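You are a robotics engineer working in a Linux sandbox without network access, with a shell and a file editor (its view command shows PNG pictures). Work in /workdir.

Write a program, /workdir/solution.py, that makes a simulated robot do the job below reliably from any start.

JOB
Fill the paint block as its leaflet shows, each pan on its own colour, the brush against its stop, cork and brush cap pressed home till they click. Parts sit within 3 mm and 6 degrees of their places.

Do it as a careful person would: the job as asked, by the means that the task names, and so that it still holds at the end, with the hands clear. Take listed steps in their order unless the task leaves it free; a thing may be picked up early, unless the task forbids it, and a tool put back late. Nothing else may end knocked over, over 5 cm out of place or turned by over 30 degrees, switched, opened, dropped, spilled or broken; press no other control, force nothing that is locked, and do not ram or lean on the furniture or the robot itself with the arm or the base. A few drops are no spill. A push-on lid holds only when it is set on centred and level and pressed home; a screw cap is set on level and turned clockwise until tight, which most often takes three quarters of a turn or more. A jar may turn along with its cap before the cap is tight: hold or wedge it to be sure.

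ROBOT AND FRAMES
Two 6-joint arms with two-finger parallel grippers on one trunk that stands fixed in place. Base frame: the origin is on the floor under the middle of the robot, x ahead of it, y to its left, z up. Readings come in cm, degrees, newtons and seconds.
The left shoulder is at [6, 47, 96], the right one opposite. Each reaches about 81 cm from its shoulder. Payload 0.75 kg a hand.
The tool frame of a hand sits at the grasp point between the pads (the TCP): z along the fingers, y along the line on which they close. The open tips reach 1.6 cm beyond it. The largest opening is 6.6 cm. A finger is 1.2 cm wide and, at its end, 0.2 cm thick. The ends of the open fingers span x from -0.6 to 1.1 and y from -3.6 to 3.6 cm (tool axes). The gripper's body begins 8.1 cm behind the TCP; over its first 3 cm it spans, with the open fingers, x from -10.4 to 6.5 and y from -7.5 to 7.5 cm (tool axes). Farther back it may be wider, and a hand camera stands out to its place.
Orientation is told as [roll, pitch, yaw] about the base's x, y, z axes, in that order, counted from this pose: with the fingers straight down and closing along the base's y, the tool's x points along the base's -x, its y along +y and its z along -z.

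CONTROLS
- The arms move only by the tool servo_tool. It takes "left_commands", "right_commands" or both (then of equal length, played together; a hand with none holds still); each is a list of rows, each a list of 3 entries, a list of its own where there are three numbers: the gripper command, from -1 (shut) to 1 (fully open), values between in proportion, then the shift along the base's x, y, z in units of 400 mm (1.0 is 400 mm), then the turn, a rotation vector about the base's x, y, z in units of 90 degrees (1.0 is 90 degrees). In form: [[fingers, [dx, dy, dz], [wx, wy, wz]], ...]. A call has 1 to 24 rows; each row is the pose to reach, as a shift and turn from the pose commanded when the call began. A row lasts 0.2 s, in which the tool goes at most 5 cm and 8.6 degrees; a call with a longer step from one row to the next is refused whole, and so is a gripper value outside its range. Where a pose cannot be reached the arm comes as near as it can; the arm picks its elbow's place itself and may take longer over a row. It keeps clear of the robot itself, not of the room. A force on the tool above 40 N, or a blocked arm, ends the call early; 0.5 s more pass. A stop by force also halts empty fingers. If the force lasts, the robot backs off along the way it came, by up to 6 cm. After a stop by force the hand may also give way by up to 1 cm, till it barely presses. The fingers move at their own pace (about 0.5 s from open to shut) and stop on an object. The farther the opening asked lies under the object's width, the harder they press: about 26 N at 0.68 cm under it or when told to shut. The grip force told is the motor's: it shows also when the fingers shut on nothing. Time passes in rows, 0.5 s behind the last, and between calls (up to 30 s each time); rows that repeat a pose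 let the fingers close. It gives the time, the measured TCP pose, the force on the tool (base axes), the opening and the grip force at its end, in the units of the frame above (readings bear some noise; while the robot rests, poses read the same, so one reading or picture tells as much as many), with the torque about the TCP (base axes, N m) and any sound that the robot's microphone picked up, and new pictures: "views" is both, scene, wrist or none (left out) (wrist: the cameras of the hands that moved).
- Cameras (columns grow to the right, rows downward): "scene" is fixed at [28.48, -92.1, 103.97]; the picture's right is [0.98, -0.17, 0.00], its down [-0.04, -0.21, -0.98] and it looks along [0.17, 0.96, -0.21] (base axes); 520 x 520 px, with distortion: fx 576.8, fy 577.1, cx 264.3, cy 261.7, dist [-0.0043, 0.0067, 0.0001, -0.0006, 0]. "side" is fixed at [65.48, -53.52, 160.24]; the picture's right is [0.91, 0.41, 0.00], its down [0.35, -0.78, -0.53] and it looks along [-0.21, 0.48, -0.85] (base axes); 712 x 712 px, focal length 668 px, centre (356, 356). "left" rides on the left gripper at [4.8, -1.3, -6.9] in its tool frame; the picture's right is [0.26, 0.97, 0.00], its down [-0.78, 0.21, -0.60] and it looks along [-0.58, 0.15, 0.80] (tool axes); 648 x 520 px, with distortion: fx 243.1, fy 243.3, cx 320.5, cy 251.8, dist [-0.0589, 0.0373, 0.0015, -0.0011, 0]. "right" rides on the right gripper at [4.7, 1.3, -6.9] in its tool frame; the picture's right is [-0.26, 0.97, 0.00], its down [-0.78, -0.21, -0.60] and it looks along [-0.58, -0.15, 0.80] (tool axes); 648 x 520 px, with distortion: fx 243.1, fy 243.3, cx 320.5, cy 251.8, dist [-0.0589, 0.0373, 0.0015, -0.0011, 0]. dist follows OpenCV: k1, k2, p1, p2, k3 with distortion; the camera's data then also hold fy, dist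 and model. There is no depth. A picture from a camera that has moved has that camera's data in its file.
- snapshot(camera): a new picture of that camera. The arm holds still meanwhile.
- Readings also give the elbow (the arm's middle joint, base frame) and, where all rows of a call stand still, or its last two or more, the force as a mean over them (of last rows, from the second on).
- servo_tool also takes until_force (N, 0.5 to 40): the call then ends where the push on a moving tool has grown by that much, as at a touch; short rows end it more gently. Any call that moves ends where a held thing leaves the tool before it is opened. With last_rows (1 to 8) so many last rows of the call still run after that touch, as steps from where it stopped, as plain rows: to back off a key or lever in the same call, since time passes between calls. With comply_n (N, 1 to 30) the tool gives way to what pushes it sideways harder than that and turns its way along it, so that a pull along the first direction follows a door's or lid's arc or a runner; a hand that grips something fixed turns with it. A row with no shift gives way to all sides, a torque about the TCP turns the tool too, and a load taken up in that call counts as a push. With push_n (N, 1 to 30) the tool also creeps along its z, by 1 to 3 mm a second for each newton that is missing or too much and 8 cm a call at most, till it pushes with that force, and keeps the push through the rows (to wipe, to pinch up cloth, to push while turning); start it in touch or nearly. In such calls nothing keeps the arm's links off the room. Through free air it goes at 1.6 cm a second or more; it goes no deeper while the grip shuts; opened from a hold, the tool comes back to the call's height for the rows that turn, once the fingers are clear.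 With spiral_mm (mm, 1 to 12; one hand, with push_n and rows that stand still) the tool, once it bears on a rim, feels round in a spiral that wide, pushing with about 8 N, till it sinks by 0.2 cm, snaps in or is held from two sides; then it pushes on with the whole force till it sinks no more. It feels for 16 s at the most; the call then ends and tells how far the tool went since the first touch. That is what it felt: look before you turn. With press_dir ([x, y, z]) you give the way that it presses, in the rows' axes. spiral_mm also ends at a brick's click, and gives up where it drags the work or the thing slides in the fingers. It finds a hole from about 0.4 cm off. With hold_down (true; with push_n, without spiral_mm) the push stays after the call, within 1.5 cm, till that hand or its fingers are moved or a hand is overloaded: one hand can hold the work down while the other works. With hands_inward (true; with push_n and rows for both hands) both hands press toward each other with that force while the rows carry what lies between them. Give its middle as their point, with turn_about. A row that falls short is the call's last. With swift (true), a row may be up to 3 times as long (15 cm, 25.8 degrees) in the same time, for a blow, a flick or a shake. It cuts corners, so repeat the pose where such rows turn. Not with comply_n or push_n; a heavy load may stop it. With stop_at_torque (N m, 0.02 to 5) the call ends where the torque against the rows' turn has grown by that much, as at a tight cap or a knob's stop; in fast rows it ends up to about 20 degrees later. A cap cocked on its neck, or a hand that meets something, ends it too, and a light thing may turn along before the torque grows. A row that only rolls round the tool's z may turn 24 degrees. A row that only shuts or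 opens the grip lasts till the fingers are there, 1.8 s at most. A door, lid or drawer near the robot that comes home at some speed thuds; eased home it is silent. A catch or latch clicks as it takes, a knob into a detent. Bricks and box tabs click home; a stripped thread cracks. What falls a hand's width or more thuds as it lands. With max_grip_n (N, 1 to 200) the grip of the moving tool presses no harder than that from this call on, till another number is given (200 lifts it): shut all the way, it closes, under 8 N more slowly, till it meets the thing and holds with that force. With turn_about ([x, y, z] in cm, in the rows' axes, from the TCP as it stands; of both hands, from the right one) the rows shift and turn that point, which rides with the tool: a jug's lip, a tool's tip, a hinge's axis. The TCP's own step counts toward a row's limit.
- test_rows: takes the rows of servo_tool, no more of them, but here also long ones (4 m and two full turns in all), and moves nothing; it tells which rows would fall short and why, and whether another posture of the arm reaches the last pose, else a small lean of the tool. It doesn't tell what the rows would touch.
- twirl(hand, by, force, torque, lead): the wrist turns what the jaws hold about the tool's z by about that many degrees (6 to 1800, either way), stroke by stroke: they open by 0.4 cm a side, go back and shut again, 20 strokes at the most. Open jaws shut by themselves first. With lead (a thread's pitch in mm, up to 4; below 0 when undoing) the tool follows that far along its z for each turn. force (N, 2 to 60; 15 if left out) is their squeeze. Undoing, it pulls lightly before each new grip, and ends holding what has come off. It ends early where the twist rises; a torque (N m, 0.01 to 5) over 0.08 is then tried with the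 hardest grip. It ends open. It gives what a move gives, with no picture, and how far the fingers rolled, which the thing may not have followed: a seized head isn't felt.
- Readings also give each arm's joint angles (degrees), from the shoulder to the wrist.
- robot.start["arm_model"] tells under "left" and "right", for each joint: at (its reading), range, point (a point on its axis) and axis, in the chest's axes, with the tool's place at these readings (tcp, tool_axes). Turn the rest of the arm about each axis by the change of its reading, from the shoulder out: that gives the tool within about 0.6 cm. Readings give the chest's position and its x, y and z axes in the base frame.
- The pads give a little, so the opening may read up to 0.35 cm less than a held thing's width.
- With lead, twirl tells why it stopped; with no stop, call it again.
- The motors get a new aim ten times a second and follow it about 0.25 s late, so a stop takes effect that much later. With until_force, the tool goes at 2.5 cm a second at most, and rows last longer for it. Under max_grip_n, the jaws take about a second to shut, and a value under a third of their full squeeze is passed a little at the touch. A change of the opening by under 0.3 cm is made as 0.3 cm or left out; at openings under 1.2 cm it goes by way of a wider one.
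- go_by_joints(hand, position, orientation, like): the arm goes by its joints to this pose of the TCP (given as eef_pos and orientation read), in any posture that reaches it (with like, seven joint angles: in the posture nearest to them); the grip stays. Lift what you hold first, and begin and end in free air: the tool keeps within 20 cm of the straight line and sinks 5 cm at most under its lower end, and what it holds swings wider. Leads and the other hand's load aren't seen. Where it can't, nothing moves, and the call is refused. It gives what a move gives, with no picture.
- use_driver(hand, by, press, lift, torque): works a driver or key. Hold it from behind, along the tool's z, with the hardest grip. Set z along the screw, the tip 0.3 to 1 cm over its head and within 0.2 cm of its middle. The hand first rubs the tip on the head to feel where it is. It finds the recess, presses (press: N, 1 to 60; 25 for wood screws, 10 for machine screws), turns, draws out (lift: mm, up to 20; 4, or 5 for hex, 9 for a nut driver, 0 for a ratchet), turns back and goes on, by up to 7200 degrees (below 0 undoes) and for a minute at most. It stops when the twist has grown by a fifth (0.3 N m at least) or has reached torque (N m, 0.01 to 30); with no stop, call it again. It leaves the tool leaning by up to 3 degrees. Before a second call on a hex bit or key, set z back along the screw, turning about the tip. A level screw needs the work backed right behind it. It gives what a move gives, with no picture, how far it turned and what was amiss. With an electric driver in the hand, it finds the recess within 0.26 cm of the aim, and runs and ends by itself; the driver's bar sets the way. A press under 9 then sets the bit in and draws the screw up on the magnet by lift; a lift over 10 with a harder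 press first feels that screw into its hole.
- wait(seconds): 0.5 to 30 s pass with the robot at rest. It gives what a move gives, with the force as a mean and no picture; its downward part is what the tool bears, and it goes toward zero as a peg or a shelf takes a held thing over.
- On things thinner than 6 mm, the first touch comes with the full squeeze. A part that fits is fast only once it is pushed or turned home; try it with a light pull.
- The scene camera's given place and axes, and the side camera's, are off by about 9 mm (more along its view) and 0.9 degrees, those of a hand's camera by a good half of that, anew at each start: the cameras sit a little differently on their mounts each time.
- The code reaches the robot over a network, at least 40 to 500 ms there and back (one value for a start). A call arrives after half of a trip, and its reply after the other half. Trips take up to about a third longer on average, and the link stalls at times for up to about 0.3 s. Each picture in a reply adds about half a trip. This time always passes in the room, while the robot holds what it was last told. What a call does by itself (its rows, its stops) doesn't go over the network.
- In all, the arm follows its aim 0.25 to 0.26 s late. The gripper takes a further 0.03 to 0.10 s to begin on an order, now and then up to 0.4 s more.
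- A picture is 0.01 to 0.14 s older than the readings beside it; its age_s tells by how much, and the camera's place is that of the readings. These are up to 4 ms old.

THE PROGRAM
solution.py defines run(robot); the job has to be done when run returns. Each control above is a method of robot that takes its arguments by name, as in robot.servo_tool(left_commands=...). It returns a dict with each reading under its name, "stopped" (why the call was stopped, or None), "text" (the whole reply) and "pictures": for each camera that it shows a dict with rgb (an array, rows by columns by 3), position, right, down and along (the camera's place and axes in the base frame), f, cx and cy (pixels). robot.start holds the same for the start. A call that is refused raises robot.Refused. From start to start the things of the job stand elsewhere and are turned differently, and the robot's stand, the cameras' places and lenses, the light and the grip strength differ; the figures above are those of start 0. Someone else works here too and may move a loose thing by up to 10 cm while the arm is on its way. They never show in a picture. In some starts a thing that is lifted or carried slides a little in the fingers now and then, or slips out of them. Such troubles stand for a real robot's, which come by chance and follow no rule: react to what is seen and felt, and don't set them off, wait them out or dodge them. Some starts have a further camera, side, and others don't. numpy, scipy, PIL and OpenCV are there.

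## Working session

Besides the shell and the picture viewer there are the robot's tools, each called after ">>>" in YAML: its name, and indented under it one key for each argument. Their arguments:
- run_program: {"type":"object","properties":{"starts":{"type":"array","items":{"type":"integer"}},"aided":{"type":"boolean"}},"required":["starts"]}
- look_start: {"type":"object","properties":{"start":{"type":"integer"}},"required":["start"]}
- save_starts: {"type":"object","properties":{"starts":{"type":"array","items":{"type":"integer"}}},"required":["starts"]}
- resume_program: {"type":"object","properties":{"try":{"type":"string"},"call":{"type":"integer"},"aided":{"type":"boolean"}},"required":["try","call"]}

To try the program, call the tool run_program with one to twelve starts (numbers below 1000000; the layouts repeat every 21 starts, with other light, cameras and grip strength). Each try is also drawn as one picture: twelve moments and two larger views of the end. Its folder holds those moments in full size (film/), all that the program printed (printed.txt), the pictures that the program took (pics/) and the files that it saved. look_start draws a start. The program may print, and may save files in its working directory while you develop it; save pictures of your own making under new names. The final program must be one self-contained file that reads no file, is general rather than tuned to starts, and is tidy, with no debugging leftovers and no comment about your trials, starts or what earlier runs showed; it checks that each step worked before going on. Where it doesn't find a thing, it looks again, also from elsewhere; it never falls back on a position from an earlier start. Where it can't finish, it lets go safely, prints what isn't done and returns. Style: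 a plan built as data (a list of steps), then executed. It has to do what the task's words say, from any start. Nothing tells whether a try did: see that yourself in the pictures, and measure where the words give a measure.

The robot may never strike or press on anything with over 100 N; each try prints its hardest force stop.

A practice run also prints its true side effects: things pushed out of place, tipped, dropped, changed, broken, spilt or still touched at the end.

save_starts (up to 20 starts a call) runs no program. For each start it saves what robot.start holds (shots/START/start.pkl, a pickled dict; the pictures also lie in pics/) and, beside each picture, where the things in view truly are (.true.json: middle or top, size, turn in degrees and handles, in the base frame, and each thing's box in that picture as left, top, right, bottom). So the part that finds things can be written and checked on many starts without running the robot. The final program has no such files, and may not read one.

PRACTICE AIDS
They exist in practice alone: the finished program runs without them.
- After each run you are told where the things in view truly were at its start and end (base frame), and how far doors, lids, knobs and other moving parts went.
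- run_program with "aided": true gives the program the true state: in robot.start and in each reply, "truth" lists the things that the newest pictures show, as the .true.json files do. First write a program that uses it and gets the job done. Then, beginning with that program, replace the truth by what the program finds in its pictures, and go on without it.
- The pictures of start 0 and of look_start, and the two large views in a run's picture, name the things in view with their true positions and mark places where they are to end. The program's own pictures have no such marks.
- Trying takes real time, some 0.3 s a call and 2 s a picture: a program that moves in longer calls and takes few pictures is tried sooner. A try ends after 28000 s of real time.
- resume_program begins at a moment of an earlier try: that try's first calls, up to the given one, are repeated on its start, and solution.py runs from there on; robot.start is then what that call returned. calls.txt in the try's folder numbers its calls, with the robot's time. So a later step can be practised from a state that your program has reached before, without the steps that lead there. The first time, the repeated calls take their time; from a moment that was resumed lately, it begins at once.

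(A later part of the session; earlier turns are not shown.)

```bash
cd /workdir; cat src/c_vision.py src/e_sight.py
```

```text
# ---------------------------------------------------------------- pictures and edge fitting

class View:
    """A picture with its lens, its camera's pose and a mask of what is hidden in it."""

    def __init__(self, data):
        self.rgb = np.asarray(data["rgb"], np.float32)
        self.smooth = cv2.GaussianBlur(self.rgb, (0, 0), 0.7)
        self.focal = np.array([data["f"], data.get("fy", data["f"])])
        self.centre = np.array([data["cx"], data["cy"]])
        self.dist = np.array(data.get("dist", np.zeros(5)), float)
        self.pose = frame(upright(np.array([data["right"], data["down"], data["along"]]).T), data["position"])
        self.hidden = np.zeros(self.rgb.shape[:2], np.uint8)
        self.keenness = 0.8                             # how many pixels an edge may lie off its true place

    def tints(self):
        """The same view with light and shade taken out."""
        view = copy.copy(self)
        view.rgb, view.smooth = [1500 * (image + 5) / (image + 5).sum(-1, keepdims=True)
                                 for image in (self.rgb, self.smooth)]
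        view.keenness = 1.3
        return view

    def project(self, points):
        """Pixels of points given in the camera's frame."""
        xy = np.clip(points[..., :2] / np.maximum(points[..., 2:], 0.3), -2.5, 2.5)
        x, y = xy[..., 0], xy[..., 1]
        k1, k2, p1, p2, k3 = self.dist
        r2 = x * x + y * y
        radial = 1 + r2 * (k1 + r2 * (k2 + r2 * k3))
        bent = np.stack([x * radial + 2 * p1 * x * y + p2 * (r2 + 2 * x * x),
                         y * radial + 2 * p2 * x * y + p1 * (r2 + 2 * y * y)], -1)
        return bent * self.focal + self.centre

    def pixels(self, world_points):
        return self.project(carry(inv(self.pose), world_points))

    def clear(self, pixels, mask=None):
        """Which pixels lie inside the picture and are not hidden."""
        height, width = self.hidden.shape
        u, v = np.rint(pixels[..., 0]).astype(int), np.rint(pixels[..., 1]).astype(int)
        inside = (u > 2) & (u < width - 3) & (v > 2) & (v < height - 3)
        hidden = self.hidden if mask is None else self.hidden | mask
        return inside & (hidden[np.clip(v, 0, height - 1), np.clip(u, 0, width - 1)] == 0)

    def cover(self, hulls, margin=3):
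        """A mask of the convex bodies whose corners are given in the camera's frame."""
        mask = np.zeros_like(self.hidden)
        for points in hulls:
            if (points[:, 2] > 0.5).any():
                outline = cv2.convexHull(np.rint(self.project(points)).astype(np.int32))
                cv2.fillConvexPoly(mask, outline, 1)
        return cv2.dilate(mask, np.ones((2 * margin + 1,) * 2, np.uint8))

    def from_above(self, low, high, height, step):
        """The plane at `height` as a map (rows along x, columns along y), and where it was seen."""
        x, y = np.meshgrid(np.arange(low[0], high[0], step), np.arange(low[1], high[1], step), indexing="ij")
        pixels = self.pixels(np.stack([x, y, np.full(x.shape, height)], -1))
        return sample(self.smooth, pixels), self.clear(pixels)


def sample(image, pixels):
    grid = pixels.astype(np.float32).reshape(len(pixels), -1, 2)
    values = cv2.remap(image, grid, None, cv2.INTER_LINEAR, borderMode=cv2.BORDER_REPLICATE)
    return values.reshape(pixels.shape[:-1] + image.shape[2:])


# An edge table has one row for each point on a body's outline: the point, the outline's direction,
# a direction across it, and the way the colour changes going across (zeros where any change will do).

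def edges(points, tangents, across, change):
    return np.hstack([np.broadcast_to(part, np.shape(points))
                      for part in (points, tangents, across, unit(change))])


def circle_edges(centre, radius, change, count=32, across=None):
    out = ring(count)
    return edges(centre + radius * out, np.cross(UP, out), out if across is None else across, change)


def line_edges(start, end, across, change, count):
    share = (np.arange(count)[:, None] + 0.5) / count
    start, end = np.asarray(start, float), np.asarray(end, float)
    return edges(start + (end - start) * share, unit(end - start), across, change)


def drawn(view, pose, table):
    """Where an edge table falls in the picture: pixels and normals."""
    points = carry(pose, table[:, :3])
    pixels = view.project(points)
    tangents = unit(view.project(points + 0.01 * table[:, 3:6] @ pose[:3, :3].T) - pixels)
    across = view.project(points + 0.01 * table[:, 6:9] @ pose[:3, :3].T) - pixels
    normals = np.c_[-tangents[:, 1], tangents[:, 0]]
    return pixels, normals * np.where((normals * across).sum(1) < 0, -1, 1)[:, None]


def strength(slopes, change):
    """How well colour slopes (..., point, rgb) agree with the expected changes."""
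    return np.where(change.any(1), (slopes * change).sum(-1), norm(slopes, axis=-1))


def find_edges(view, pixels, normals, change, reach):
    """The offset along each normal of the best edge within reach, and whether there is one."""
    offsets = np.arange(-reach - 1, reach + 1.01, 0.5)
    profile = sample(view.smooth, pixels + normals * offsets[:, None, None])
    slope = strength(profile[2:] - profile[:-2], change)
    middle = offsets[2:-2, None]
    peaks = (slope[1:-1] >= slope[:-2]) & (slope[1:-1] > slope[2:]) & (slope[1:-1] > 6)
    merit = peaks * np.minimum(slope[1:-1], 40) * np.exp(-(middle / reach) ** 2)
    best, each = merit.argmax(0), np.arange(len(pixels))
    before, peak, after = slope[best, each], slope[best + 1, each], slope[best + 2, each]
    between = 0.25 * (before - after) / np.minimum(before - 2 * peak + after, -1e-6)
    return middle[best, 0] + np.clip(between, -0.5, 0.5), peaks[best, each]


def best_of(view, poses, table, mask=None, blur=1.5):
    """The pose (camera's frame) among `poses` at which the picture shows the edges best."""
    image = cv2.GaussianBlur(view.rgb, (0, 0), blur)
    normals = drawn(view, poses[len(poses) // 2], table)[1]
    pixels = view.project(table[:, :3] @ poses[:, :3, :3].transpose(0, 2, 1) + poses[:, None, :3, 3])
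    slopes = sample(image, pixels + blur * normals) - sample(image, pixels - blur * normals)
    merit = np.clip(strength(slopes, table[:, 9:]), -15, 45) - 5
    return poses[(merit * view.clear(pixels, mask)).sum(1).argmax()]


class Fit:
    """A body's pose in a camera's frame, fitted to the edges of a picture.

    `outline` gives the edge table for an eye at a point of the body's frame. `spread` has a column
    for each way in which the body may lie off `expected`, as long as its usual amount.
    """

    def __init__(self, view, outline, expected, spread, reaches, start=None, mask=None):
        self.pose = expected if start is None else start
        self.covariance = spread @ spread.T
        self.sought, self.shown = 0, 0.0                # the outline's points in view, as a number and a share
        self.share = self.loose_share = 0.0             # the share of those with an edge right on them, or near
        amounts = np.linalg.lstsq(spread, gap(expected, self.pose), rcond=None)[0]
        for reach in reaches:
            table = outline(inv(self.pose)[:3, 3])
            pixels, normals = drawn(view, self.pose, table)
            shown = view.clear(pixels, mask)
            if shown.sum() < 10:
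                self.share = self.loose_share = 0.0
                return
            self.sought, self.shown = shown.sum(), shown.mean()
            table, pixels, normals = table[shown], pixels[shown], normals[shown]
            offsets, found = find_edges(view, pixels, normals, table[:, 9:], reach)
            marks = pixels + normals * offsets[:, None]

            def misses(a):
                pose = nudged(expected, spread @ a)
                return ((view.project(carry(pose, table[:, :3])) - marks) * normals).sum(1)

            for _ in range(3):
                miss = misses(amounts)
                slopes = np.array([(misses(amounts + 0.01 * e) - miss) / 0.01 for e in np.eye(len(amounts))])
                noise = 0.2 * reach
                weights = found / (noise ** 2 + miss ** 2) / 2
                normal = (slopes * weights) @ slopes.T + np.eye(len(amounts))
                amounts = amounts - np.linalg.solve(normal, (slopes * weights) @ miss + amounts)
            self.pose = nudged(expected, spread @ amounts)
            self.share, self.loose_share = [np.mean(found & (abs(misses(amounts)) < k * view.keenness)) for k in (1, 2)]
            self.covariance = spread @ inv(normal) @ spread.T


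def spread_of(axes, shifts, turns):
    """Freedom to shift along and turn about the columns of `axes` (cm and degrees)."""
    spread = np.zeros((6, 6))
    spread[:3, :3] = axes * shifts
    spread[3:, 3:] = axes * np.radians(turns)
    return spread


def swept(pose, axes, reaches, steps):
    """The pose shifted over a grid along the columns of `axes`."""
    lines = [np.arange(-np.ceil(r / s), np.ceil(r / s) + 1) * s for r, s in zip(reaches, steps)]
    shifts = np.stack(np.meshgrid(*lines), -1).reshape(-1, len(lines)) @ axes.T
    poses = np.tile(pose, (len(shifts), 1, 1))
    poses[:, :3, 3] += shifts
    return poses


# ---------------------------------------------------------------- outlines

BRIGHTER = np.ones(3)
GREENER = np.array([0.0, 1.0, -0.15])
YELLOWER = np.array([0.0, 1.0, -0.35])
ANY = np.zeros(3)
BLEED = 0.0035                                          # the angle by which a bright ground eats into a dark rod's tint


def finger_corners(opening):
    """For each finger: a point up its back, the two corners of its tip, a point up its far edge."""
    corners = np.array([[1.26, 1.12, -0.84], [0.76, 0.06, 1.66], [-0.24, 0.01, 1.56], [-1.62, 0.38, -2.44]])
    return [(corners + (0, opening / 2, 0)) * (1, side, 1) for side in (-1, 1)]


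def finger_outline(opening):
    table = []
    for side, (back, near, far, edge) in zip((-1, 1), finger_corners(opening)):
        table += [line_edges(back, near + 0.08 * (back - near), (1, 0, 1), BRIGHTER, 20),
                  line_edges(near + 0.15 * (far - near), far + 0.15 * (near - far), (0, -side, 1), BRIGHTER, 10),
                  line_edges(far + 0.05 * (edge - far), edge, (-1, -side, 0), BRIGHTER, 20)]
    return np.vstack(table)


def block_outline(eye, filled=()):
    """The block's top, with its empty wells and the low parts that sit in the others."""
    corners = np.array([[-1, -1, 0], [1, -1, 0], [1, 1, 0], [-1, 1, 0]]) * np.r_[BLOCK_HALF, 0]
    table = [line_edges(a, b, np.cross(b - a, UP), (-1, -0.3, 0.2), 40)
             for a, b in zip(corners, np.roll(corners, -1, 0))]
    for name, (x, y, radius) in WELLS.items():
        centre, foot = np.array([x, y, 0]), HOMES[name][:3, 3]
        if name in filled:
            if name != "pot":
                table.append(round_outline(name, eye - foot)[:40 if name in PAINT else 48:2] + np.r_[foot, [0] * 9])
            continue
        rim = circle_edges(centre, radius - 0.015, BRIGHTER, int(20 * radius))
        table.append(rim[((eye - rim[:, :3]) * rim[:, 6:9]).sum(1) < 0])
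        if name in PAINT:
            spot = circle_edges(centre - 0.68 * UP, 0.97, 0.9 * WOOD - PAINT[name], 16)
            exits = spot[:, :3] + (eye - spot[:, :3]) * 0.68 / (eye[2] + 0.68)
            table.append(spot[norm(exits - centre, axis=1) < radius - 0.2])
    return np.vstack(table)


def facing(table, eye, least):
    """The rows of a ring of edges where the wall faces the eye (or, for `least` below 0, away from it)."""
    lean = (unit(table[:, :3] * (1, 1, 0)) * unit(eye - table[:, :3])).sum(1)
    return table[lean > least] if least > 0 else table[lean < -least]


def round_outline(name, eye, sunk=False):
    """The edges of a round part, in a frame at the middle of its foot."""
    if name in PAINT:
        paint = WHITE - PAINT[name]
        table = [circle_edges(1.6 * UP, 1.265, paint, 40),
                 facing(circle_edges(1.6 * UP, 1.405, (-0.5, -0.5, -0.6), 32), eye, -0.05),
                 facing(circle_edges(1.42 * UP, 1.4, paint, 32, UP), eye, 0.25)]
        if not sunk:
            table.append(facing(circle_edges(0.75 * UP, 1.4, -paint, 48, UP), eye, 0.25))
    elif name == "dish":
        table = [circle_edges(1.8 * UP, 2.09, BRIGHTER, 48), circle_edges(1.8 * UP, 2.4, -BRIGHTER, 48)]
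    elif name == "pot":
        table = [circle_edges(4.2 * UP, 1.7, BRIGHTER, 64),
                 facing(circle_edges(4.2 * UP, 2.0, ANY, 24), eye, -0.05)]
    else:
        table = [facing(circle_edges(2.2 * UP, 1.99, ANY, 64), eye, -0.02),
                 facing(circle_edges(2.2 * UP, 1.99, -BRIGHTER, 32), eye, 0.2),
                 facing(circle_edges(1.1 * UP, 1.99, ANY, 48, UP), eye, 0.2)]
    return np.vstack(table)


def flank_edges(profile, eye, change, density=3):
    """The two sides of a body turned about x from a profile of (x, radius) points."""
    towards, table = unit(eye * (0, 1, 1)), []
    profile = [(x, radius - BLEED * norm(eye - x * AHEAD)) for x, radius in profile]
    for (x0, r0), (x1, r1) in zip(profile[:-1], profile[1:]):
        slope = (r1 - r0) / (x1 - x0)
        cosine = (r0 + slope * (eye[0] - x0)) / norm(eye[1:])
        for side in (-1, 1) if abs(cosine) < 1 else ():
            out = cosine * towards + side * np.sqrt(1 - cosine ** 2) * np.cross(AHEAD, towards)
            table.append(line_edges(x0 * AHEAD + r0 * out, x1 * AHEAD + r1 * out, out - slope * AHEAD,
                                    change, int(np.ceil(density * np.hypot(x1 - x0, r1 - r0)))))
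    return np.vstack(table + [np.zeros((0, 12))])


def hoop_edges(x, radius, eye, change, count, side=1):
    """The half of a hoop about x that is turned to the eye (side 1) or away from it (side -1)."""
    towards, angles = side * unit(eye * (0, 1, 1)), np.linspace(-1, 1, count)[:, None]
    out = np.cos(angles) * towards + np.sin(angles) * np.cross(AHEAD, towards)
    return edges(x * AHEAD + radius * out, np.cross(AHEAD, out), AHEAD, change)


def dome_edges(x, radius, eye, change, end):
    """The outline of a half ball at x that closes the end (1 or -1) of a rod."""
    sight, radius = unit(eye - x * AHEAD), radius - BLEED * norm(eye - x * AHEAD)
    side, angles = unit(np.cross(AHEAD, sight)), np.linspace(-1.2, 1.2, 10)[:, None]
    out = np.cos(angles) * end * np.cross(sight, side) + np.sin(angles) * side
    return edges(x * AHEAD + radius * out, np.cross(sight, out), out, change)


# Rods are fitted to tints. There the handle and the cap are greener, and the bristles less green, than all around.

def bristle_outline(eye, density=10):
    return flank_edges([(4.25, 0.42), (4.9, 0.43), (5.5, 0.34), (6.2, 0.12)], eye, GREENER, density)


def brush_outline(eye, capped):
    """The brush, in a frame at its middle with x toward its tip."""
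    table = [flank_edges([(-5.65, 0.62), (2.8, 0.67)], eye, -GREENER), dome_edges(-5.8, 0.62, eye, -GREENER, -1)]
    if capped:
        table += [flank_edges([(2.9, 0.64), (6.6, 0.64)], eye, -GREENER), hoop_edges(2.7, 0.65, eye, (1, 0, -1), 10)]
    else:
        table += [bristle_outline(eye, 3), hoop_edges(2.8, 0.5 if eye[0] > 2.8 else 0.65, eye, -GREENER, 8),
                  hoop_edges(4.2, 0.39 if eye[0] > 4.2 else 0.48, eye, (1, -0.5, -0.5), 8)]
    return np.vstack(table)


def cap_outline(eye):
    """The cap, in a frame at its middle with x toward its closed end."""
    table = [flank_edges([(-2.05, 0.65), (1.9, 0.65)], eye, -YELLOWER)] * 2
    for end, radius in ((-1, 0.62), (1, 0.55)):
        table.append(hoop_edges(2.1 * end, radius, eye, -end * YELLOWER, 10, -1 if end * eye[0] > 2.1 else 1))
    return np.vstack(table)


def part_outline(name, eye):
    if name in BRUSHES:
        return brush_outline(eye, name == CAPPED)
    return cap_outline(eye) if name == "cap" else round_outline(name, eye)
# ---------------------------------------------------------------- seeing with the hands' cameras

# How far an arm's errors usually go; the waist makes up for part of the forearm's roll.
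ERROR_SPREAD = np.diag(np.r_[np.radians([0.45, 0.4, 0.4, 3.5, 1.6, 1.8]), [0.12] * 3, np.radians([0.3, 0.3, 0.5]),
                             [0.4, 0.4, 0.2], np.radians([0.4, 0.4, 0.1])])
ERROR_SPREAD[0, 3] = -0.3 * ERROR_SPREAD[3, 3]
UNLIKELY = 150                                          # a squared miss, in usual amounts


def find_mount(arm, view):
    """Fits the place of the hand's camera to the fingers' outline."""
    expected, table = inv(arm.drawn_mount), finger_outline(arm.reading("grip_width"))
    start = best_of(view, swept(expected, np.eye(3), [1.5, 1.5, 2.2], [0.12, 0.12, 0.25]), table)
    fit = Fit(view, lambda eye: table, expected, spread_of(np.eye(3), [0.5, 0.5, 0.7], [0.3] * 3),
              [5, 3, 2, 2], start)
    return inv(fit.pose), fit.share


def settle(view):
    """Sets a hand's picture at its true pose, as far as that is known by now."""
    view.tool = view.arm.pose_at(view.joints)
    view.pose = view.tool @ view.arm.mount


def hand_view(arm):
    """The picture that came with the arm's last reply, set at its true pose, with the fingers masked."""
    view = View(arm.reply["pictures"][arm.side])
    joints = arm.chain.solve(view.pose @ inv(arm.drawn_mount), arm.joints)
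    view.arm, view.joints = arm, arm.joints if joints is None else joints
    settle(view)
    for corners in finger_corners(arm.reading("grip_width")):
        back, near, far, edge = view.project(carry(inv(arm.mount), corners))
        polygon = np.array([near + unit(back - near) * 900, near, far, far + unit(edge - far) * 900])
        cv2.fillPoly(view.hidden, [np.rint(polygon).astype(np.int32)], 1)
    view.hidden = cv2.dilate(view.hidden, np.ones((7, 7), np.uint8))
    return view


class Survey:
    """A Kalman filter over both arms' errors and the block's place (x, y, yaw)."""

    def __init__(self, arms, place):
        self.arms, self.place = arms, np.array(place, float)
        self.covariance = block_diag(*[ERROR_SPREAD @ ERROR_SPREAD.T] * len(arms), np.diag([3, 3, 0.2]) ** 2)

    @property
    def block(self):
        return block_at(self.place)

    def loosen(self, cm):
        """The block may have been shifted by about this much."""
        self.covariance[-3:, -3:] += np.diag([cm, cm, cm / 8]) ** 2

    def update(self, view, fit, shift=0.0):
        """Takes in a fit of the block, unless it is too far from what was expected; tells which."""
        self.loosen(shift)
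        arm = view.arm
        first = 18 * self.arms.index(arm)
        used = np.r_[first:first + 18, -3:0]
        prior = np.concatenate([a.errors for a in self.arms] + [self.place])
        noise = fit.covariance + np.diag([0.01] * 3 + [0.001] * 3) ** 2

        def miss(state):
            camera = arm.pose_at(view.joints, state[first:first + 18]) @ arm.mount
            return gap(fit.pose, inv(camera) @ block_at(state[-3:]))

        state = prior
        for _ in range(3):
            now, slopes = miss(state), np.zeros((6, len(state)))
            slopes[:, used] = np.array([(miss(state + 1e-4 * e) - now) / 1e-4 for e in np.eye(len(state))[used]]).T
            surprise = -now - slopes @ (prior - state)
            weight = inv(slopes @ self.covariance @ slopes.T + noise)
            gain = self.covariance @ slopes.T @ weight
            state = prior + gain @ surprise
        if surprise @ weight @ surprise > UNLIKELY:
            return False
        self.covariance = self.covariance - gain @ slopes @ self.covariance
        for each, errors in zip(self.arms, state[:-3].reshape(-1, 18)):
            each.errors = errors
        self.place = state[-3:]
        settle(view)
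        return True


def block_at(place):
    return flat(place[0], place[1], TABLE + BLOCK_HEIGHT, place[2])
```

```bash
cd /workdir; cat src/f_finding.py src/fb_fallen.py src/g_bench.py
```

```text
# ---------------------------------------------------------------- finding things on the table

BENCH_LOW, BENCH_HIGH = np.array([34.0, -62.0]), np.array([84.0, 48.0])


def hue(colours):
    return np.log((colours[..., :2] + 1) / (colours[..., 2:] + 1))


def spot_block(view):
    """The middle and the yaw (to a half turn) of the best block-sized patch of bare wood in a picture."""
    step = 0.5
    picture, seen = view.from_above(BENCH_LOW, BENCH_HIGH, TABLE + BLOCK_HEIGHT, step)
    warmth = (hue(picture) - hue(view.arm.cloth))[..., 0]
    wooden = (np.clip((warmth - 0.44) / 0.12, -1, 1) * seen).astype(np.float32)
    cells = np.stack(np.meshgrid(*[np.arange(-32, 33) * step] * 2, indexing="ij"), -1)
    best = []
    for yaw in np.radians(np.arange(0, 180, 6)):
        beyond = (abs(cells @ turn(UP * yaw)[:2, :2]) - BLOCK_HALF).max(-1)
        merit = cv2.filter2D(wooden, -1, 1.0 * (beyond < 0) - 0.7 * ((beyond > 0) & (beyond < 2.5)),
                             borderType=cv2.BORDER_CONSTANT)
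        cell = np.unravel_index(merit.argmax(), merit.shape)
        best.append((merit[cell], *(BENCH_LOW + step * np.array(cell)), yaw))
    return np.array(max(best)[1:])


def fit_block(view, block, filled=(), mask=None, slack=1.0):
    """The block's outline fitted to a picture, looked for within `slack` cm of where it is thought to be."""
    def outline(eye):
        return block_outline(eye, filled)

    expected = inv(view.pose) @ block
    table, rough = outline(inv(expected)[:3, 3]), slack > 1.5
    poses = np.vstack([swept(expected @ flat(0, 0, 0, yaw), expected[:3, :2], [slack] * 2, [slack / 7] * 2)
                       for yaw in np.radians([-8, -4, 0, 4, 8] if rough else [0])])
    start = best_of(view, poses, table, mask, 2.5 if rough else 1.5)
    return Fit(view, outline, start, spread_of(np.eye(3), [2] * 3, [5] * 3),
               [12, 10, 8, 6, 4, 3, 2, 2] if rough else [5, 4, 3, 2, 2], mask=mask)


def search_block(views, filled=()):
    """The picture and the fit that show the block best, or None."""
    found = []
    for view in views:
        place = spot_block(view)
        for quarter in range(4):
            fit = fit_block(view, block_at(place + (0, 0, quarter * np.pi / 2)), filled, slack=2.0)
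            if fit.loose_share > 0.85 and fit.sought > 180 and tilt(view.pose @ fit.pose) < 0.25:
                found.append((fit.sought * fit.share ** 4, view, fit))
    return max(found, key=lambda entry: entry[0])[1:] if found else None


def place_of(pose):
    return np.array([pose[0, 3], pose[1, 3], heading(pose[:3, 0])])


def table_colours(view):
    picture, seen = view.from_above(BENCH_LOW, BENCH_HIGH - (20, 0), TABLE, 0.5)
    return picture[seen & (picture[..., 2] > 70)]


def commonest_colour(views):
    """The cloth's colour in one camera's pictures of the table, which tells that camera's cast."""
    colours = np.vstack([table_colours(view) for view in views])[::20]
    return colours[(norm(hue(colours)[:, None] - hue(colours), axis=-1) < 0.04).sum(1).argmax()]


def cloth_colour(view, usual):
    """The cloth's colour in a picture, which tells its exposure; `usual` if too little of it shows."""
    colours = table_colours(view)
    like = norm(hue(colours) - hue(usual), axis=1) < 0.06
    return np.median(colours[like], axis=0) if like.sum() > 100 else usual


def colour_gap(seen, name, cloth, shadow=1.0):
    """How far colours lie from one of the kit's, in usual amounts, allowing for light and shade."""
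    shades = np.geomspace(shadow * DARKEST.get(name, 0.8), BRIGHTEST.get(name, 1.15), 10)[:, None]
    expected = np.log(np.minimum(shades * COLOURS[name] * cloth / CLOTH, 255) + 20).astype(np.float32)
    seen = np.log(np.asarray(seen, np.float32) + 20)
    squares = (seen ** 2).sum(-1)[..., None] - 2 * seen @ expected.T + (expected ** 2).sum(1)
    return np.sqrt(np.maximum(squares.min(-1), 0)) / 0.12


def read_colours(view):
    """Gives a picture its cloth's colour and a mask of the bare cloth."""
    view.cloth = view.arm.cloth = cloth_colour(view, view.arm.cloth)
    view.bare = (colour_gap(view.smooth, "cloth", view.cloth) < 0.75).astype(np.uint8)


def spot_part(view, name, height, colour=None):
    """Poses on the table at which a patch has the part's shape and its main colour or this one, the best first."""
    step, (radius, length) = 0.25, SIZES[name]
    low = np.maximum(BENCH_LOW, view.pose[:2, 3] - 30)
    high = np.minimum(BENCH_HIGH, view.pose[:2, 3] + 34)
    picture, seen = view.from_above(low, high, height + (0 if name in RODS else length), step)
    gaps = colour_gap(picture, colour or next(iter(patches(name))), view.cloth)
    like = (np.exp(-gaps ** 2 / 2) * seen).astype(np.float32)
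    cells = np.stack(np.meshgrid(*[np.arange(-26, 27) * step] * 2, indexing="ij"), -1)
    yaws = np.radians(np.arange(0, 180, 10)) if name in RODS else [0.0]
    merits = []
    for yaw in yaws:
        if name in RODS:
            beyond = (abs(cells @ turn(UP * yaw)[:2, :2]) - (min(length / 2, 4.5), radius)).max(-1)
        else:
            beyond = norm(cells, axis=-1) - radius + 0.15
        inside, around = beyond < 0, (beyond > 0.5) & (beyond < 1.3)
        merits.append(cv2.filter2D(like, -1, inside / inside.sum() - around / around.sum(),
                                   borderType=cv2.BORDER_CONSTANT))
    merits, poses = np.array(merits), []
    for _ in range(3):
        k, i, j = np.unravel_index(merits.argmax(), merits.shape)
        if merits[k, i, j] > 0.15:
            pose = flat(low[0] + step * i, low[1] + step * j, height, yaws[k])
            poses += [pose @ flat(0, 0, 0, end) @ flat(1.8, 0, 0) for end in (0, np.pi)] if name in BRUSHES else [pose]
        merits[:, max(i - 12, 0):i + 13, max(j - 12, 0):j + 13] = 0
    return poses


def fit_part(view, name, pose, shifts, turns, sweep, axes=None, outline=None):
    """A part fitted near `pose`. It may shift and turn along and about `axes` (its own if left out)."""
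    outline = outline or (lambda eye: part_outline(name, eye))
    view = view.tints() if name in RODS else view
    expected = inv(view.pose) @ pose
    axes = expected[:3, :3] if axes is None else view.pose[:3, :3].T @ axes
    yaws = np.radians([-6, -3, 0, 3, 6]) if name in RODS and turns[2] > 3 else [0]
    steps = np.maximum(np.array(sweep) / 9, 0.1)
    poses = np.vstack([swept(expected @ flat(0, 0, 0, yaw), axes, sweep, steps) for yaw in yaws])
    start = best_of(view, poses, outline(inv(expected)[:3, 3]))
    fit = Fit(view, outline, expected, spread_of(axes, shifts, turns), [4, 3, 2, 2], start)
    fit.world = view.pose @ fit.pose
    return fit


def strip(start, end):
    """Points along a rod."""
    return np.array([[x, y, 0] for x in np.linspace(start, end, 8) for y in (-0.15, 0, 0.15)])


def patches(name):
    """Points of a part that show one colour, by the colour's name."""
    radius, height = SIZES[name]
    if name == "brush":
        return {"brush": strip(-5.3, 2.3), "ferrule": strip(3.2, 3.8), "bristles": strip(4.6, 5.3)}
    if name == CAPPED:
        return {"brush": strip(-5.3, 2.3), "cap": strip(3.2, 6.4)}
    if name == "cap":
        return {"cap": strip(-1.5, 1.5)}
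    radii = [radius - 0.15] * 2 if name == "dish" else [0.35 * radius, 0.65 * radius]
    return {name: np.vstack([ring(12) * r for r in radii]) + height * UP}


def colour_at(view, points):
    pixels = view.pixels(points)
    shown = view.clear(pixels)
    return np.median(sample(view.rgb, pixels)[shown], axis=0) if shown.mean() > 0.3 else None


def colour_merit(view, name, pose):
    """How well the picture shows the part's colours at this pose, from 0 to 1."""
    gaps = []
    for patch, points in patches(name).items():
        colour = colour_at(view, carry(pose, points))
        gaps.append(2.0 if colour is None else colour_gap(colour, patch, view.cloth) * LENIENCE.get(patch, 1.0))
    return float(np.exp(-np.sum(np.square(gaps)) / 5))


def body_points(name, margin=0.0):
    """Points that span a part, in its own frame."""
    radius, length = SIZES[name]
    if name in RODS:
        hoop = (radius + margin) * ring(8)[:, [2, 0, 1]]
        return np.vstack([hoop + x * AHEAD for x in np.linspace(-1, 1, int(length)) * (length / 2 + margin)])
    return np.vstack([(radius + margin) * ring(12) + z * UP for z in (0, length + margin)])


def bare_around(view, name, pose):
    """The share of bare cloth in a band round a part's image."""
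    inner, outer = [view.cover([carry(inv(view.pose) @ pose, body_points(name, margin))], 0) for margin in (0.3, 0.9)]
    band = (outer > inner) & (view.hidden == 0)
    return view.bare[band].mean() if band.any() else 0.0


def fit_lying(view, name, pose, sweep):
    """A part fitted as it stands or lies, with a merit from 0 to 1."""
    height, doubt = LYING.get(name, (0.0, 0.15))
    pose = flat(*pose[:2, 3], TABLE + height, heading(pose[:3, 0]))
    fit = fit_part(view, name, pose, [1, 1, doubt], [0.01, 1, 6] if name in RODS else [1, 1, 0.01], [sweep, sweep, 0])
    fit.merit = fit.share * min(1.0, fit.shown / 0.85) * colour_merit(view, name, fit.world)
    if fit.merit > 0.1:
        too_little, enough = {"brush": (-0.06, 0.24), "cap": (0.3, 0.9)}.get(name, (-0.17, 0.68))
        fit.merit *= np.interp(bare_around(view, name, fit.world), (too_little, enough), (0, 1))
    return fit


def fit_seated(view, name, pose):
    """A part fitted as it sits on the block, perhaps aslant, with a merit from 0 to 1."""
    if name in RODS:
        fits = [fit_part(view, name, pose, [0.6, 0.4, 0.3], [0.01, 3, 4], [1.2 * k, 0.8 * k, 0]) for k in (0.25, 1)]
    else:
        fits = [fit_part(view, name, pose, [0.3] * 3, [10, 10, 0.01], [0.8 * k] * 3,
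                         outline=lambda eye: round_outline(name, eye, sunk=True)) for k in (0.25, 1)]
    fit = max(fits, key=lambda fit: fit.share)
    fit.merit = fit.share * colour_merit(view, name, fit.world)
    return fit


def is_home(miss):
    return norm(miss[:2, 3]) < 0.3 and abs(miss[2, 3]) < 0.25 and tilt(miss) < np.radians(4)


def shows_mouth(view, pose):
    """Whether the end of the cap at its -x, which faces the camera, is dark inside."""
    face = colour_at(view, carry(pose, 0.25 * ring(8)[:, [2, 0, 1]] + CAP_MOUTH))
    side = colour_at(view, carry(pose, strip(-1.5, 1.5)))
    if face is None or side is None:
        raise Trouble("the cap's end is hidden")
    return face.sum() < 0.17 * side.sum()


def shows(view, name, pose):
    """Whether a picture should show a part at this pose, whole and near enough."""
    points = carry(pose, np.vstack(list(patches(name).values())))
    return view.clear(view.pixels(points)).all() and norm(pose[:3, 3] - view.pose[:3, 3]) < 40


def find_parts(views, names, vacant):
    """Poses of the named parts that these pictures show, at places which `vacant` allows."""
    sites, poses, merits = [], {}, {}
    for name in names:
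        height, sweep = TABLE + LYING.get(name, [0.0])[0], {"pot": 2.0, "dish": 1.2, "brush": 1.2}.get(name, 0.7)
        fits = [fit_lying(view, name, pose, sweep) for view in views
                for pose in spot_part(view, name, height) if vacant(name, pose[:3, 3])]
        for fit in sorted(fits, key=lambda fit: -fit.merit)[:10]:
            site = next((k for k, point in enumerate(sites) if norm(point - fit.world[:2, 3]) < 2), len(sites))
            if fit.merit < 0.25 or (name, site) in poses or not vacant(name, fit.world[:3, 3]):
                continue
            sites[site:site + 1] = [fit.world[:2, 3]]
            others = [fit_lying(view, name, fit.world, 1.0).merit for view in views if shows(view, name, fit.world)]
            best = sorted(others + [fit.merit], reverse=True)[:4]
            poses[name, site], merits[name, site] = fit.world, np.sum(best) / (len(best) + 0.5)
    table = np.array([[merits.get((name, site), 0.0) for site in range(len(sites) + 1)] for name in names], ndmin=2)
    return {names[i]: poses[names[i], site] for i, site in zip(*linear_sum_assignment(-table)) if table[i, site] > 0.25}
# ---------------------------------------------------------------- finding parts that have fallen

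def resting(name, point, yaw, tipped):
    """A round part's pose with its middle over a point of the floor that it touches, its top tipped toward `yaw`."""
    radius, height = SIZES[name]
    rise = radius * abs(np.sin(tipped)) + height / 2 * abs(np.cos(tipped))
    return flat(*(point + rise * UP), yaw) @ frame(turn(LEFT * tipped)) @ frame(origin=-UP * height / 2)


def skin(name):
    """Points all over a round part, their normals, and which of them have its second colour."""
    radius, height = SIZES[name]
    half = [(0.3, 0, -90), (0.7, 0, -90), (1, 0, 0), (1, 0.18, 0), (1, 0.37, 0)]
    plug = 0.82 if name == "cork" else 1.0
    profile = [(plug * r, z, slope) for r, z, slope in half] + [(r, 1 - z, -slope) for r, z, slope in half]
    r, z, slope = np.repeat(profile, 18, axis=0).T[..., None]
    out, slope = np.tile(ring(18), (len(profile), 1)), np.radians(slope)
    second = (z < 0.5) | (r + z == 2) if name in PAINT else slope > 0
    return r * radius * out + z * height * UP, np.cos(slope) * out + np.sin(slope) * UP, second[:, 0]


def outer_colours(name):
    return [name] + ["white"] * (name in PAINT)


def likeness(view, name):
    """How much each pixel looks like each of a part's colours. The shiny pot is told by tint; its inside is dark."""
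    if name == "pot":
        teal = np.clip((hue(view.smooth) - hue(view.cloth)) @ (-0.6, 1.0) / 0.06 - 0.7, 0, 1)
        dark = np.clip((0.62 - view.smooth.sum(-1) / view.cloth.sum()) / 0.25, 0, 1)
        return np.dstack([teal * (1 - dark), teal * dark])
    return np.dstack([np.exp(-colour_gap(view.smooth, colour, view.cloth, 0.55) ** 2 / 4) * (1 - view.bare)
                      for colour in outer_colours(name)])


def shape_merits(view, like, name, poses):
    """For each pose of a round part, how well its colours show on it and within its outline, but not around it."""
    def mean(values, pixels, weights=1.0):
        return np.average(values, 1, weights * (view.clear(pixels) + 0.1))

    (points, normals, second), poses, rays = skin(name), inv(view.pose) @ poses, ring(32)[:, :2]
    points, normals = [each @ poses[:, :3, :3].transpose(0, 2, 1) for each in (points, normals)]
    points += poses[:, None, :3, 3]
    pixels = view.project(points)
    centre = pixels.mean(1, keepdims=True)
    support = ((pixels - centre) @ rays.T).max(1, keepdims=True)
    reach = (support / np.maximum(rays @ rays.T, 1e-3)).min(-1, keepdims=True) * rays
    within, around = [mean(np.atleast_3d(sample(like, loop)).sum(-1).clip(0, 1), loop)
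                      for loop in (centre + 0.87 * reach, centre + 1.15 * reach)]
    shown, frontal = np.atleast_3d(sample(like, pixels)), np.maximum(-(normals * unit(points)).sum(-1), 0)
    return (mean(np.where(second, shown[..., -1], shown[..., 0]), pixels, frontal ** 2) + within) / 2 - around


def fit_resting(views, name, point):
    """The merit and the pose of a round part that stands, lies or is upside down near this point of a floor."""
    ways = [(0, 0), (0, np.pi)] + [(yaw, np.pi / 2) for yaw in np.radians(range(0, 360, 10))]
    poses = np.array([resting(name, point, *way) for way in ways])
    likes = [(view, likeness(view, name)) for view in views if shows(view, name, poses[0])]
    if not likes:
        return 0.0, poses[0]
    for step in (1.3, 0.7, 0.4, 0.2, 0.1):
        tried = np.array([swept(pose, np.eye(3)[:, :2], [step] * 2, [step] * 2) for pose in poses])
        merits = np.mean([shape_merits(*each, name, tried.reshape(-1, 4, 4)) for each in likes], axis=0)
        merits = merits.reshape(len(poses), -1) + 0.06 * (poses[:, 2, 2:3] > 0.9)
        poses = tried[range(len(poses)), merits.argmax(1)]
    return merits.max(), poses[merits.max(1).argmax()]


def fallen(views, name, point):
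    """The pose of a round part near this point of a floor, if it clearly doesn't stand upright; else None."""
    merit, pose = fit_resting(views, name, point)
    return pose if merit > 0.58 and tilt(pose) > 1 else None


def cap_at_rest(pose, floor):
    """The pose in which a cap with this middle and heading rests on a relief."""
    yaw, spots, pitches = heading(pose[:3, 0]), np.linspace(-1.7, 1.7, 19), np.radians(range(-45, 46, 3))
    under = floor[cells(pose[:3, 3] + np.outer(np.cos(pitches), spots)[..., None] * along(yaw))]
    heights = (under + np.outer(np.sin(pitches), spots)).max(1) + 0.1 * abs(pitches)
    level = flat(*pose[:2, 3], TABLE + SIZES["cap"][0] + heights.min(), yaw)
    return level @ frame(turn(LEFT * pitches[heights.argmin()]))


def fit_perched(view, pose, floor):
    """The cap fitted as it rests on a relief, with a merit from 0 to 1."""
    for sweep in (0.6, 0.2):
        fit = fit_part(view, "cap", cap_at_rest(pose, floor), [1, 1, 0.1], [0.01, 3, 6], [sweep, sweep, 0])
        pose = fit.world
    fit.merit = fit.share * colour_merit(view, "cap", pose) - 0.3 * abs(gap(pose, cap_at_rest(pose, floor))[2])
    return fit
# ---------------------------------------------------------------- a map of the table

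CELL = 0.25
MAP_LOW, MAP_HIGH = np.array([20.0, -70.0]), np.array([92.0, 56.0])
MAP = np.stack(np.meshgrid(*map(np.arange, MAP_LOW, MAP_HIGH, [CELL] * 2), [TABLE], indexing="ij"), -1)[:, :, 0]
CLUTTER = 2.5                                           # the height taken for whatever is not known
LEAFLET_SLOPE = 2.3


def cells(points):
    index = np.clip(np.rint((points[..., :2] - MAP_LOW) / CELL), 0, np.array(MAP.shape[:2]) - 1).astype(np.int32)
    return index[..., 0], index[..., 1]


def disc(radius):
    return cv2.getStructuringElement(cv2.MORPH_ELLIPSE, (2 * round(radius / CELL) + 1,) * 2)


def grown(layer, radius):
    return cv2.dilate(layer.astype(np.float32), disc(radius))


def room_in(free):
    """How far each cell is from the nearest one that is not free."""
    return cv2.distanceTransform(free.astype(np.uint8), cv2.DIST_L2, 5) * CELL


def relief_of(bodies):
    """The heights over the table of convex bodies, each given by points that span it."""
    heights = np.zeros(MAP.shape[:2], np.float32)
    for points in sorted(bodies, key=lambda points: points[:, 2].max()):
        outline = cv2.convexHull(np.stack(cells(points)[::-1], -1))
        cv2.fillConvexPoly(heights, outline, float(points[:, 2].max() - TABLE))
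    return heights


def headroom(relief, tools, points):
    """How far the lowest of a hand's points stays above a relief, for each of the tool's poses."""
    world = points @ np.swapaxes(tools[..., :3, :3], -1, -2) + tools[..., None, :3, 3]
    return (world[..., 2] - TABLE - relief[cells(world)]).min(-1)


def paper_white(colours, cloth):
    ratios = np.log((colours + 1) / np.minimum(COLOURS["dish"] * cloth / CLOTH, 255))
    return (np.ptp(ratios, axis=-1) < 0.12) & (ratios.mean(-1) > -0.45)


class Bench:
    """Where the table's cloth is free of everything but the kit, and how high the other things stand."""

    def __init__(self, views, kit):
        seen, bare, white = np.zeros((3,) + MAP.shape[:2])
        for view in views:
            pixels = view.pixels(MAP)
            shown = view.clear(pixels) & (norm(MAP - view.pose[:3, 3], axis=-1) < 48)
            seen += shown
            bare += shown * sample(view.bare.astype(np.float32), pixels)
            white += shown * paper_white(sample(view.smooth, pixels), view.cloth)
        kit = relief_of(kit)
        paper = (white > 0.4 * seen) & (grown(kit, 0.5) == 0)
        _, labels, stats, _ = cv2.connectedComponentsWithStats(
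            cv2.morphologyEx(paper.astype(np.uint8), cv2.MORPH_OPEN, disc(0.5)))
        paper = (stats[:, cv2.CC_STAT_WIDTH] * CELL > 12)[labels] & (labels > 0) & (MAP[..., 0] > 50)
        self.leaflet = np.maximum.accumulate(paper).cumsum(0).astype(np.float32) * CELL * LEAFLET_SLOPE
        cloth = (bare > 0.3 * seen) | (grown(kit, 1.5) > 0) | (grown(kit, 3.0) > CLUTTER)
        self.cloth = (cv2.morphologyEx(cloth.astype(np.uint8), cv2.MORPH_CLOSE, disc(0.75)) > 0) & (self.leaflet == 0)
        self.front = np.percentile(MAP[..., 0][bare > 0.5 * seen + 0.5], 1)
        self.cloth &= MAP[..., 0] > self.front
        self.clutter = ~self.cloth & (MAP[..., 0] > self.front + 1.5)


def hand_points(opening, margin=0.0):
    """Points on the fingers, the gripper's body and its cameras, in the tool's frame."""
    points = []
    for rise in (0, 0.4, 0.8, 1.3, 2, 3, 4.5, 6.5):
        xs = np.linspace(-0.24 - 0.35 * rise - margin, 0.76 + 0.2 * rise + margin, 4)
        ys = opening / 2 + np.array([0, 0.25 + 0.42 * rise + margin])
        points += [(x, side * y, TIP[2] - rise) for x in xs for y in ys for side in (-1, 1)]
    points += [(x, y, -7.8 + margin) for x in (-3.5, 0, 3.5) for y in np.linspace(-7.5, 7.5, 7)]
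    points += [(x, y, z + margin) for y in (-2.5, 0, 2.5)
               for x, z in ((-10.7 - margin, -11), (-10.7 - margin, -7.8), (-7, -7.8), (5.3, -6.2), (6.5, -7.8))]
    return np.array(points)


def crowding(tools, relief, opening):
    """A cost for each of the tool's poses that grows as the hand comes near other things; endless if they touch."""
    return sum(np.where(headroom(relief, tools, hand_points(opening, margin)) < -0.3, cost, 0.0)
               for margin, cost in ((0.2, np.inf), (0.55, 12.0), (1.0, 4.0)))


def cheapest(arm, tools, costs, relief, opening, reserve=0.0):
    """Of these poses of the tool, the cheapest that the arm reaches with its hand clear: its cost and index."""
    spare = arm.spare(tools)
    costs = costs + 30 * np.maximum(0.2 - spare, 0) + crowding(tools, relief, opening)
    costs = np.where(spare > reserve, costs, np.inf)
    reached = (k for k in np.argsort(costs) if costs[k] < np.inf and arm.joints_for(tools[k]) is not None)
    best = next(reached, None)
    return (np.inf, None) if best is None else (costs[best], best)
```

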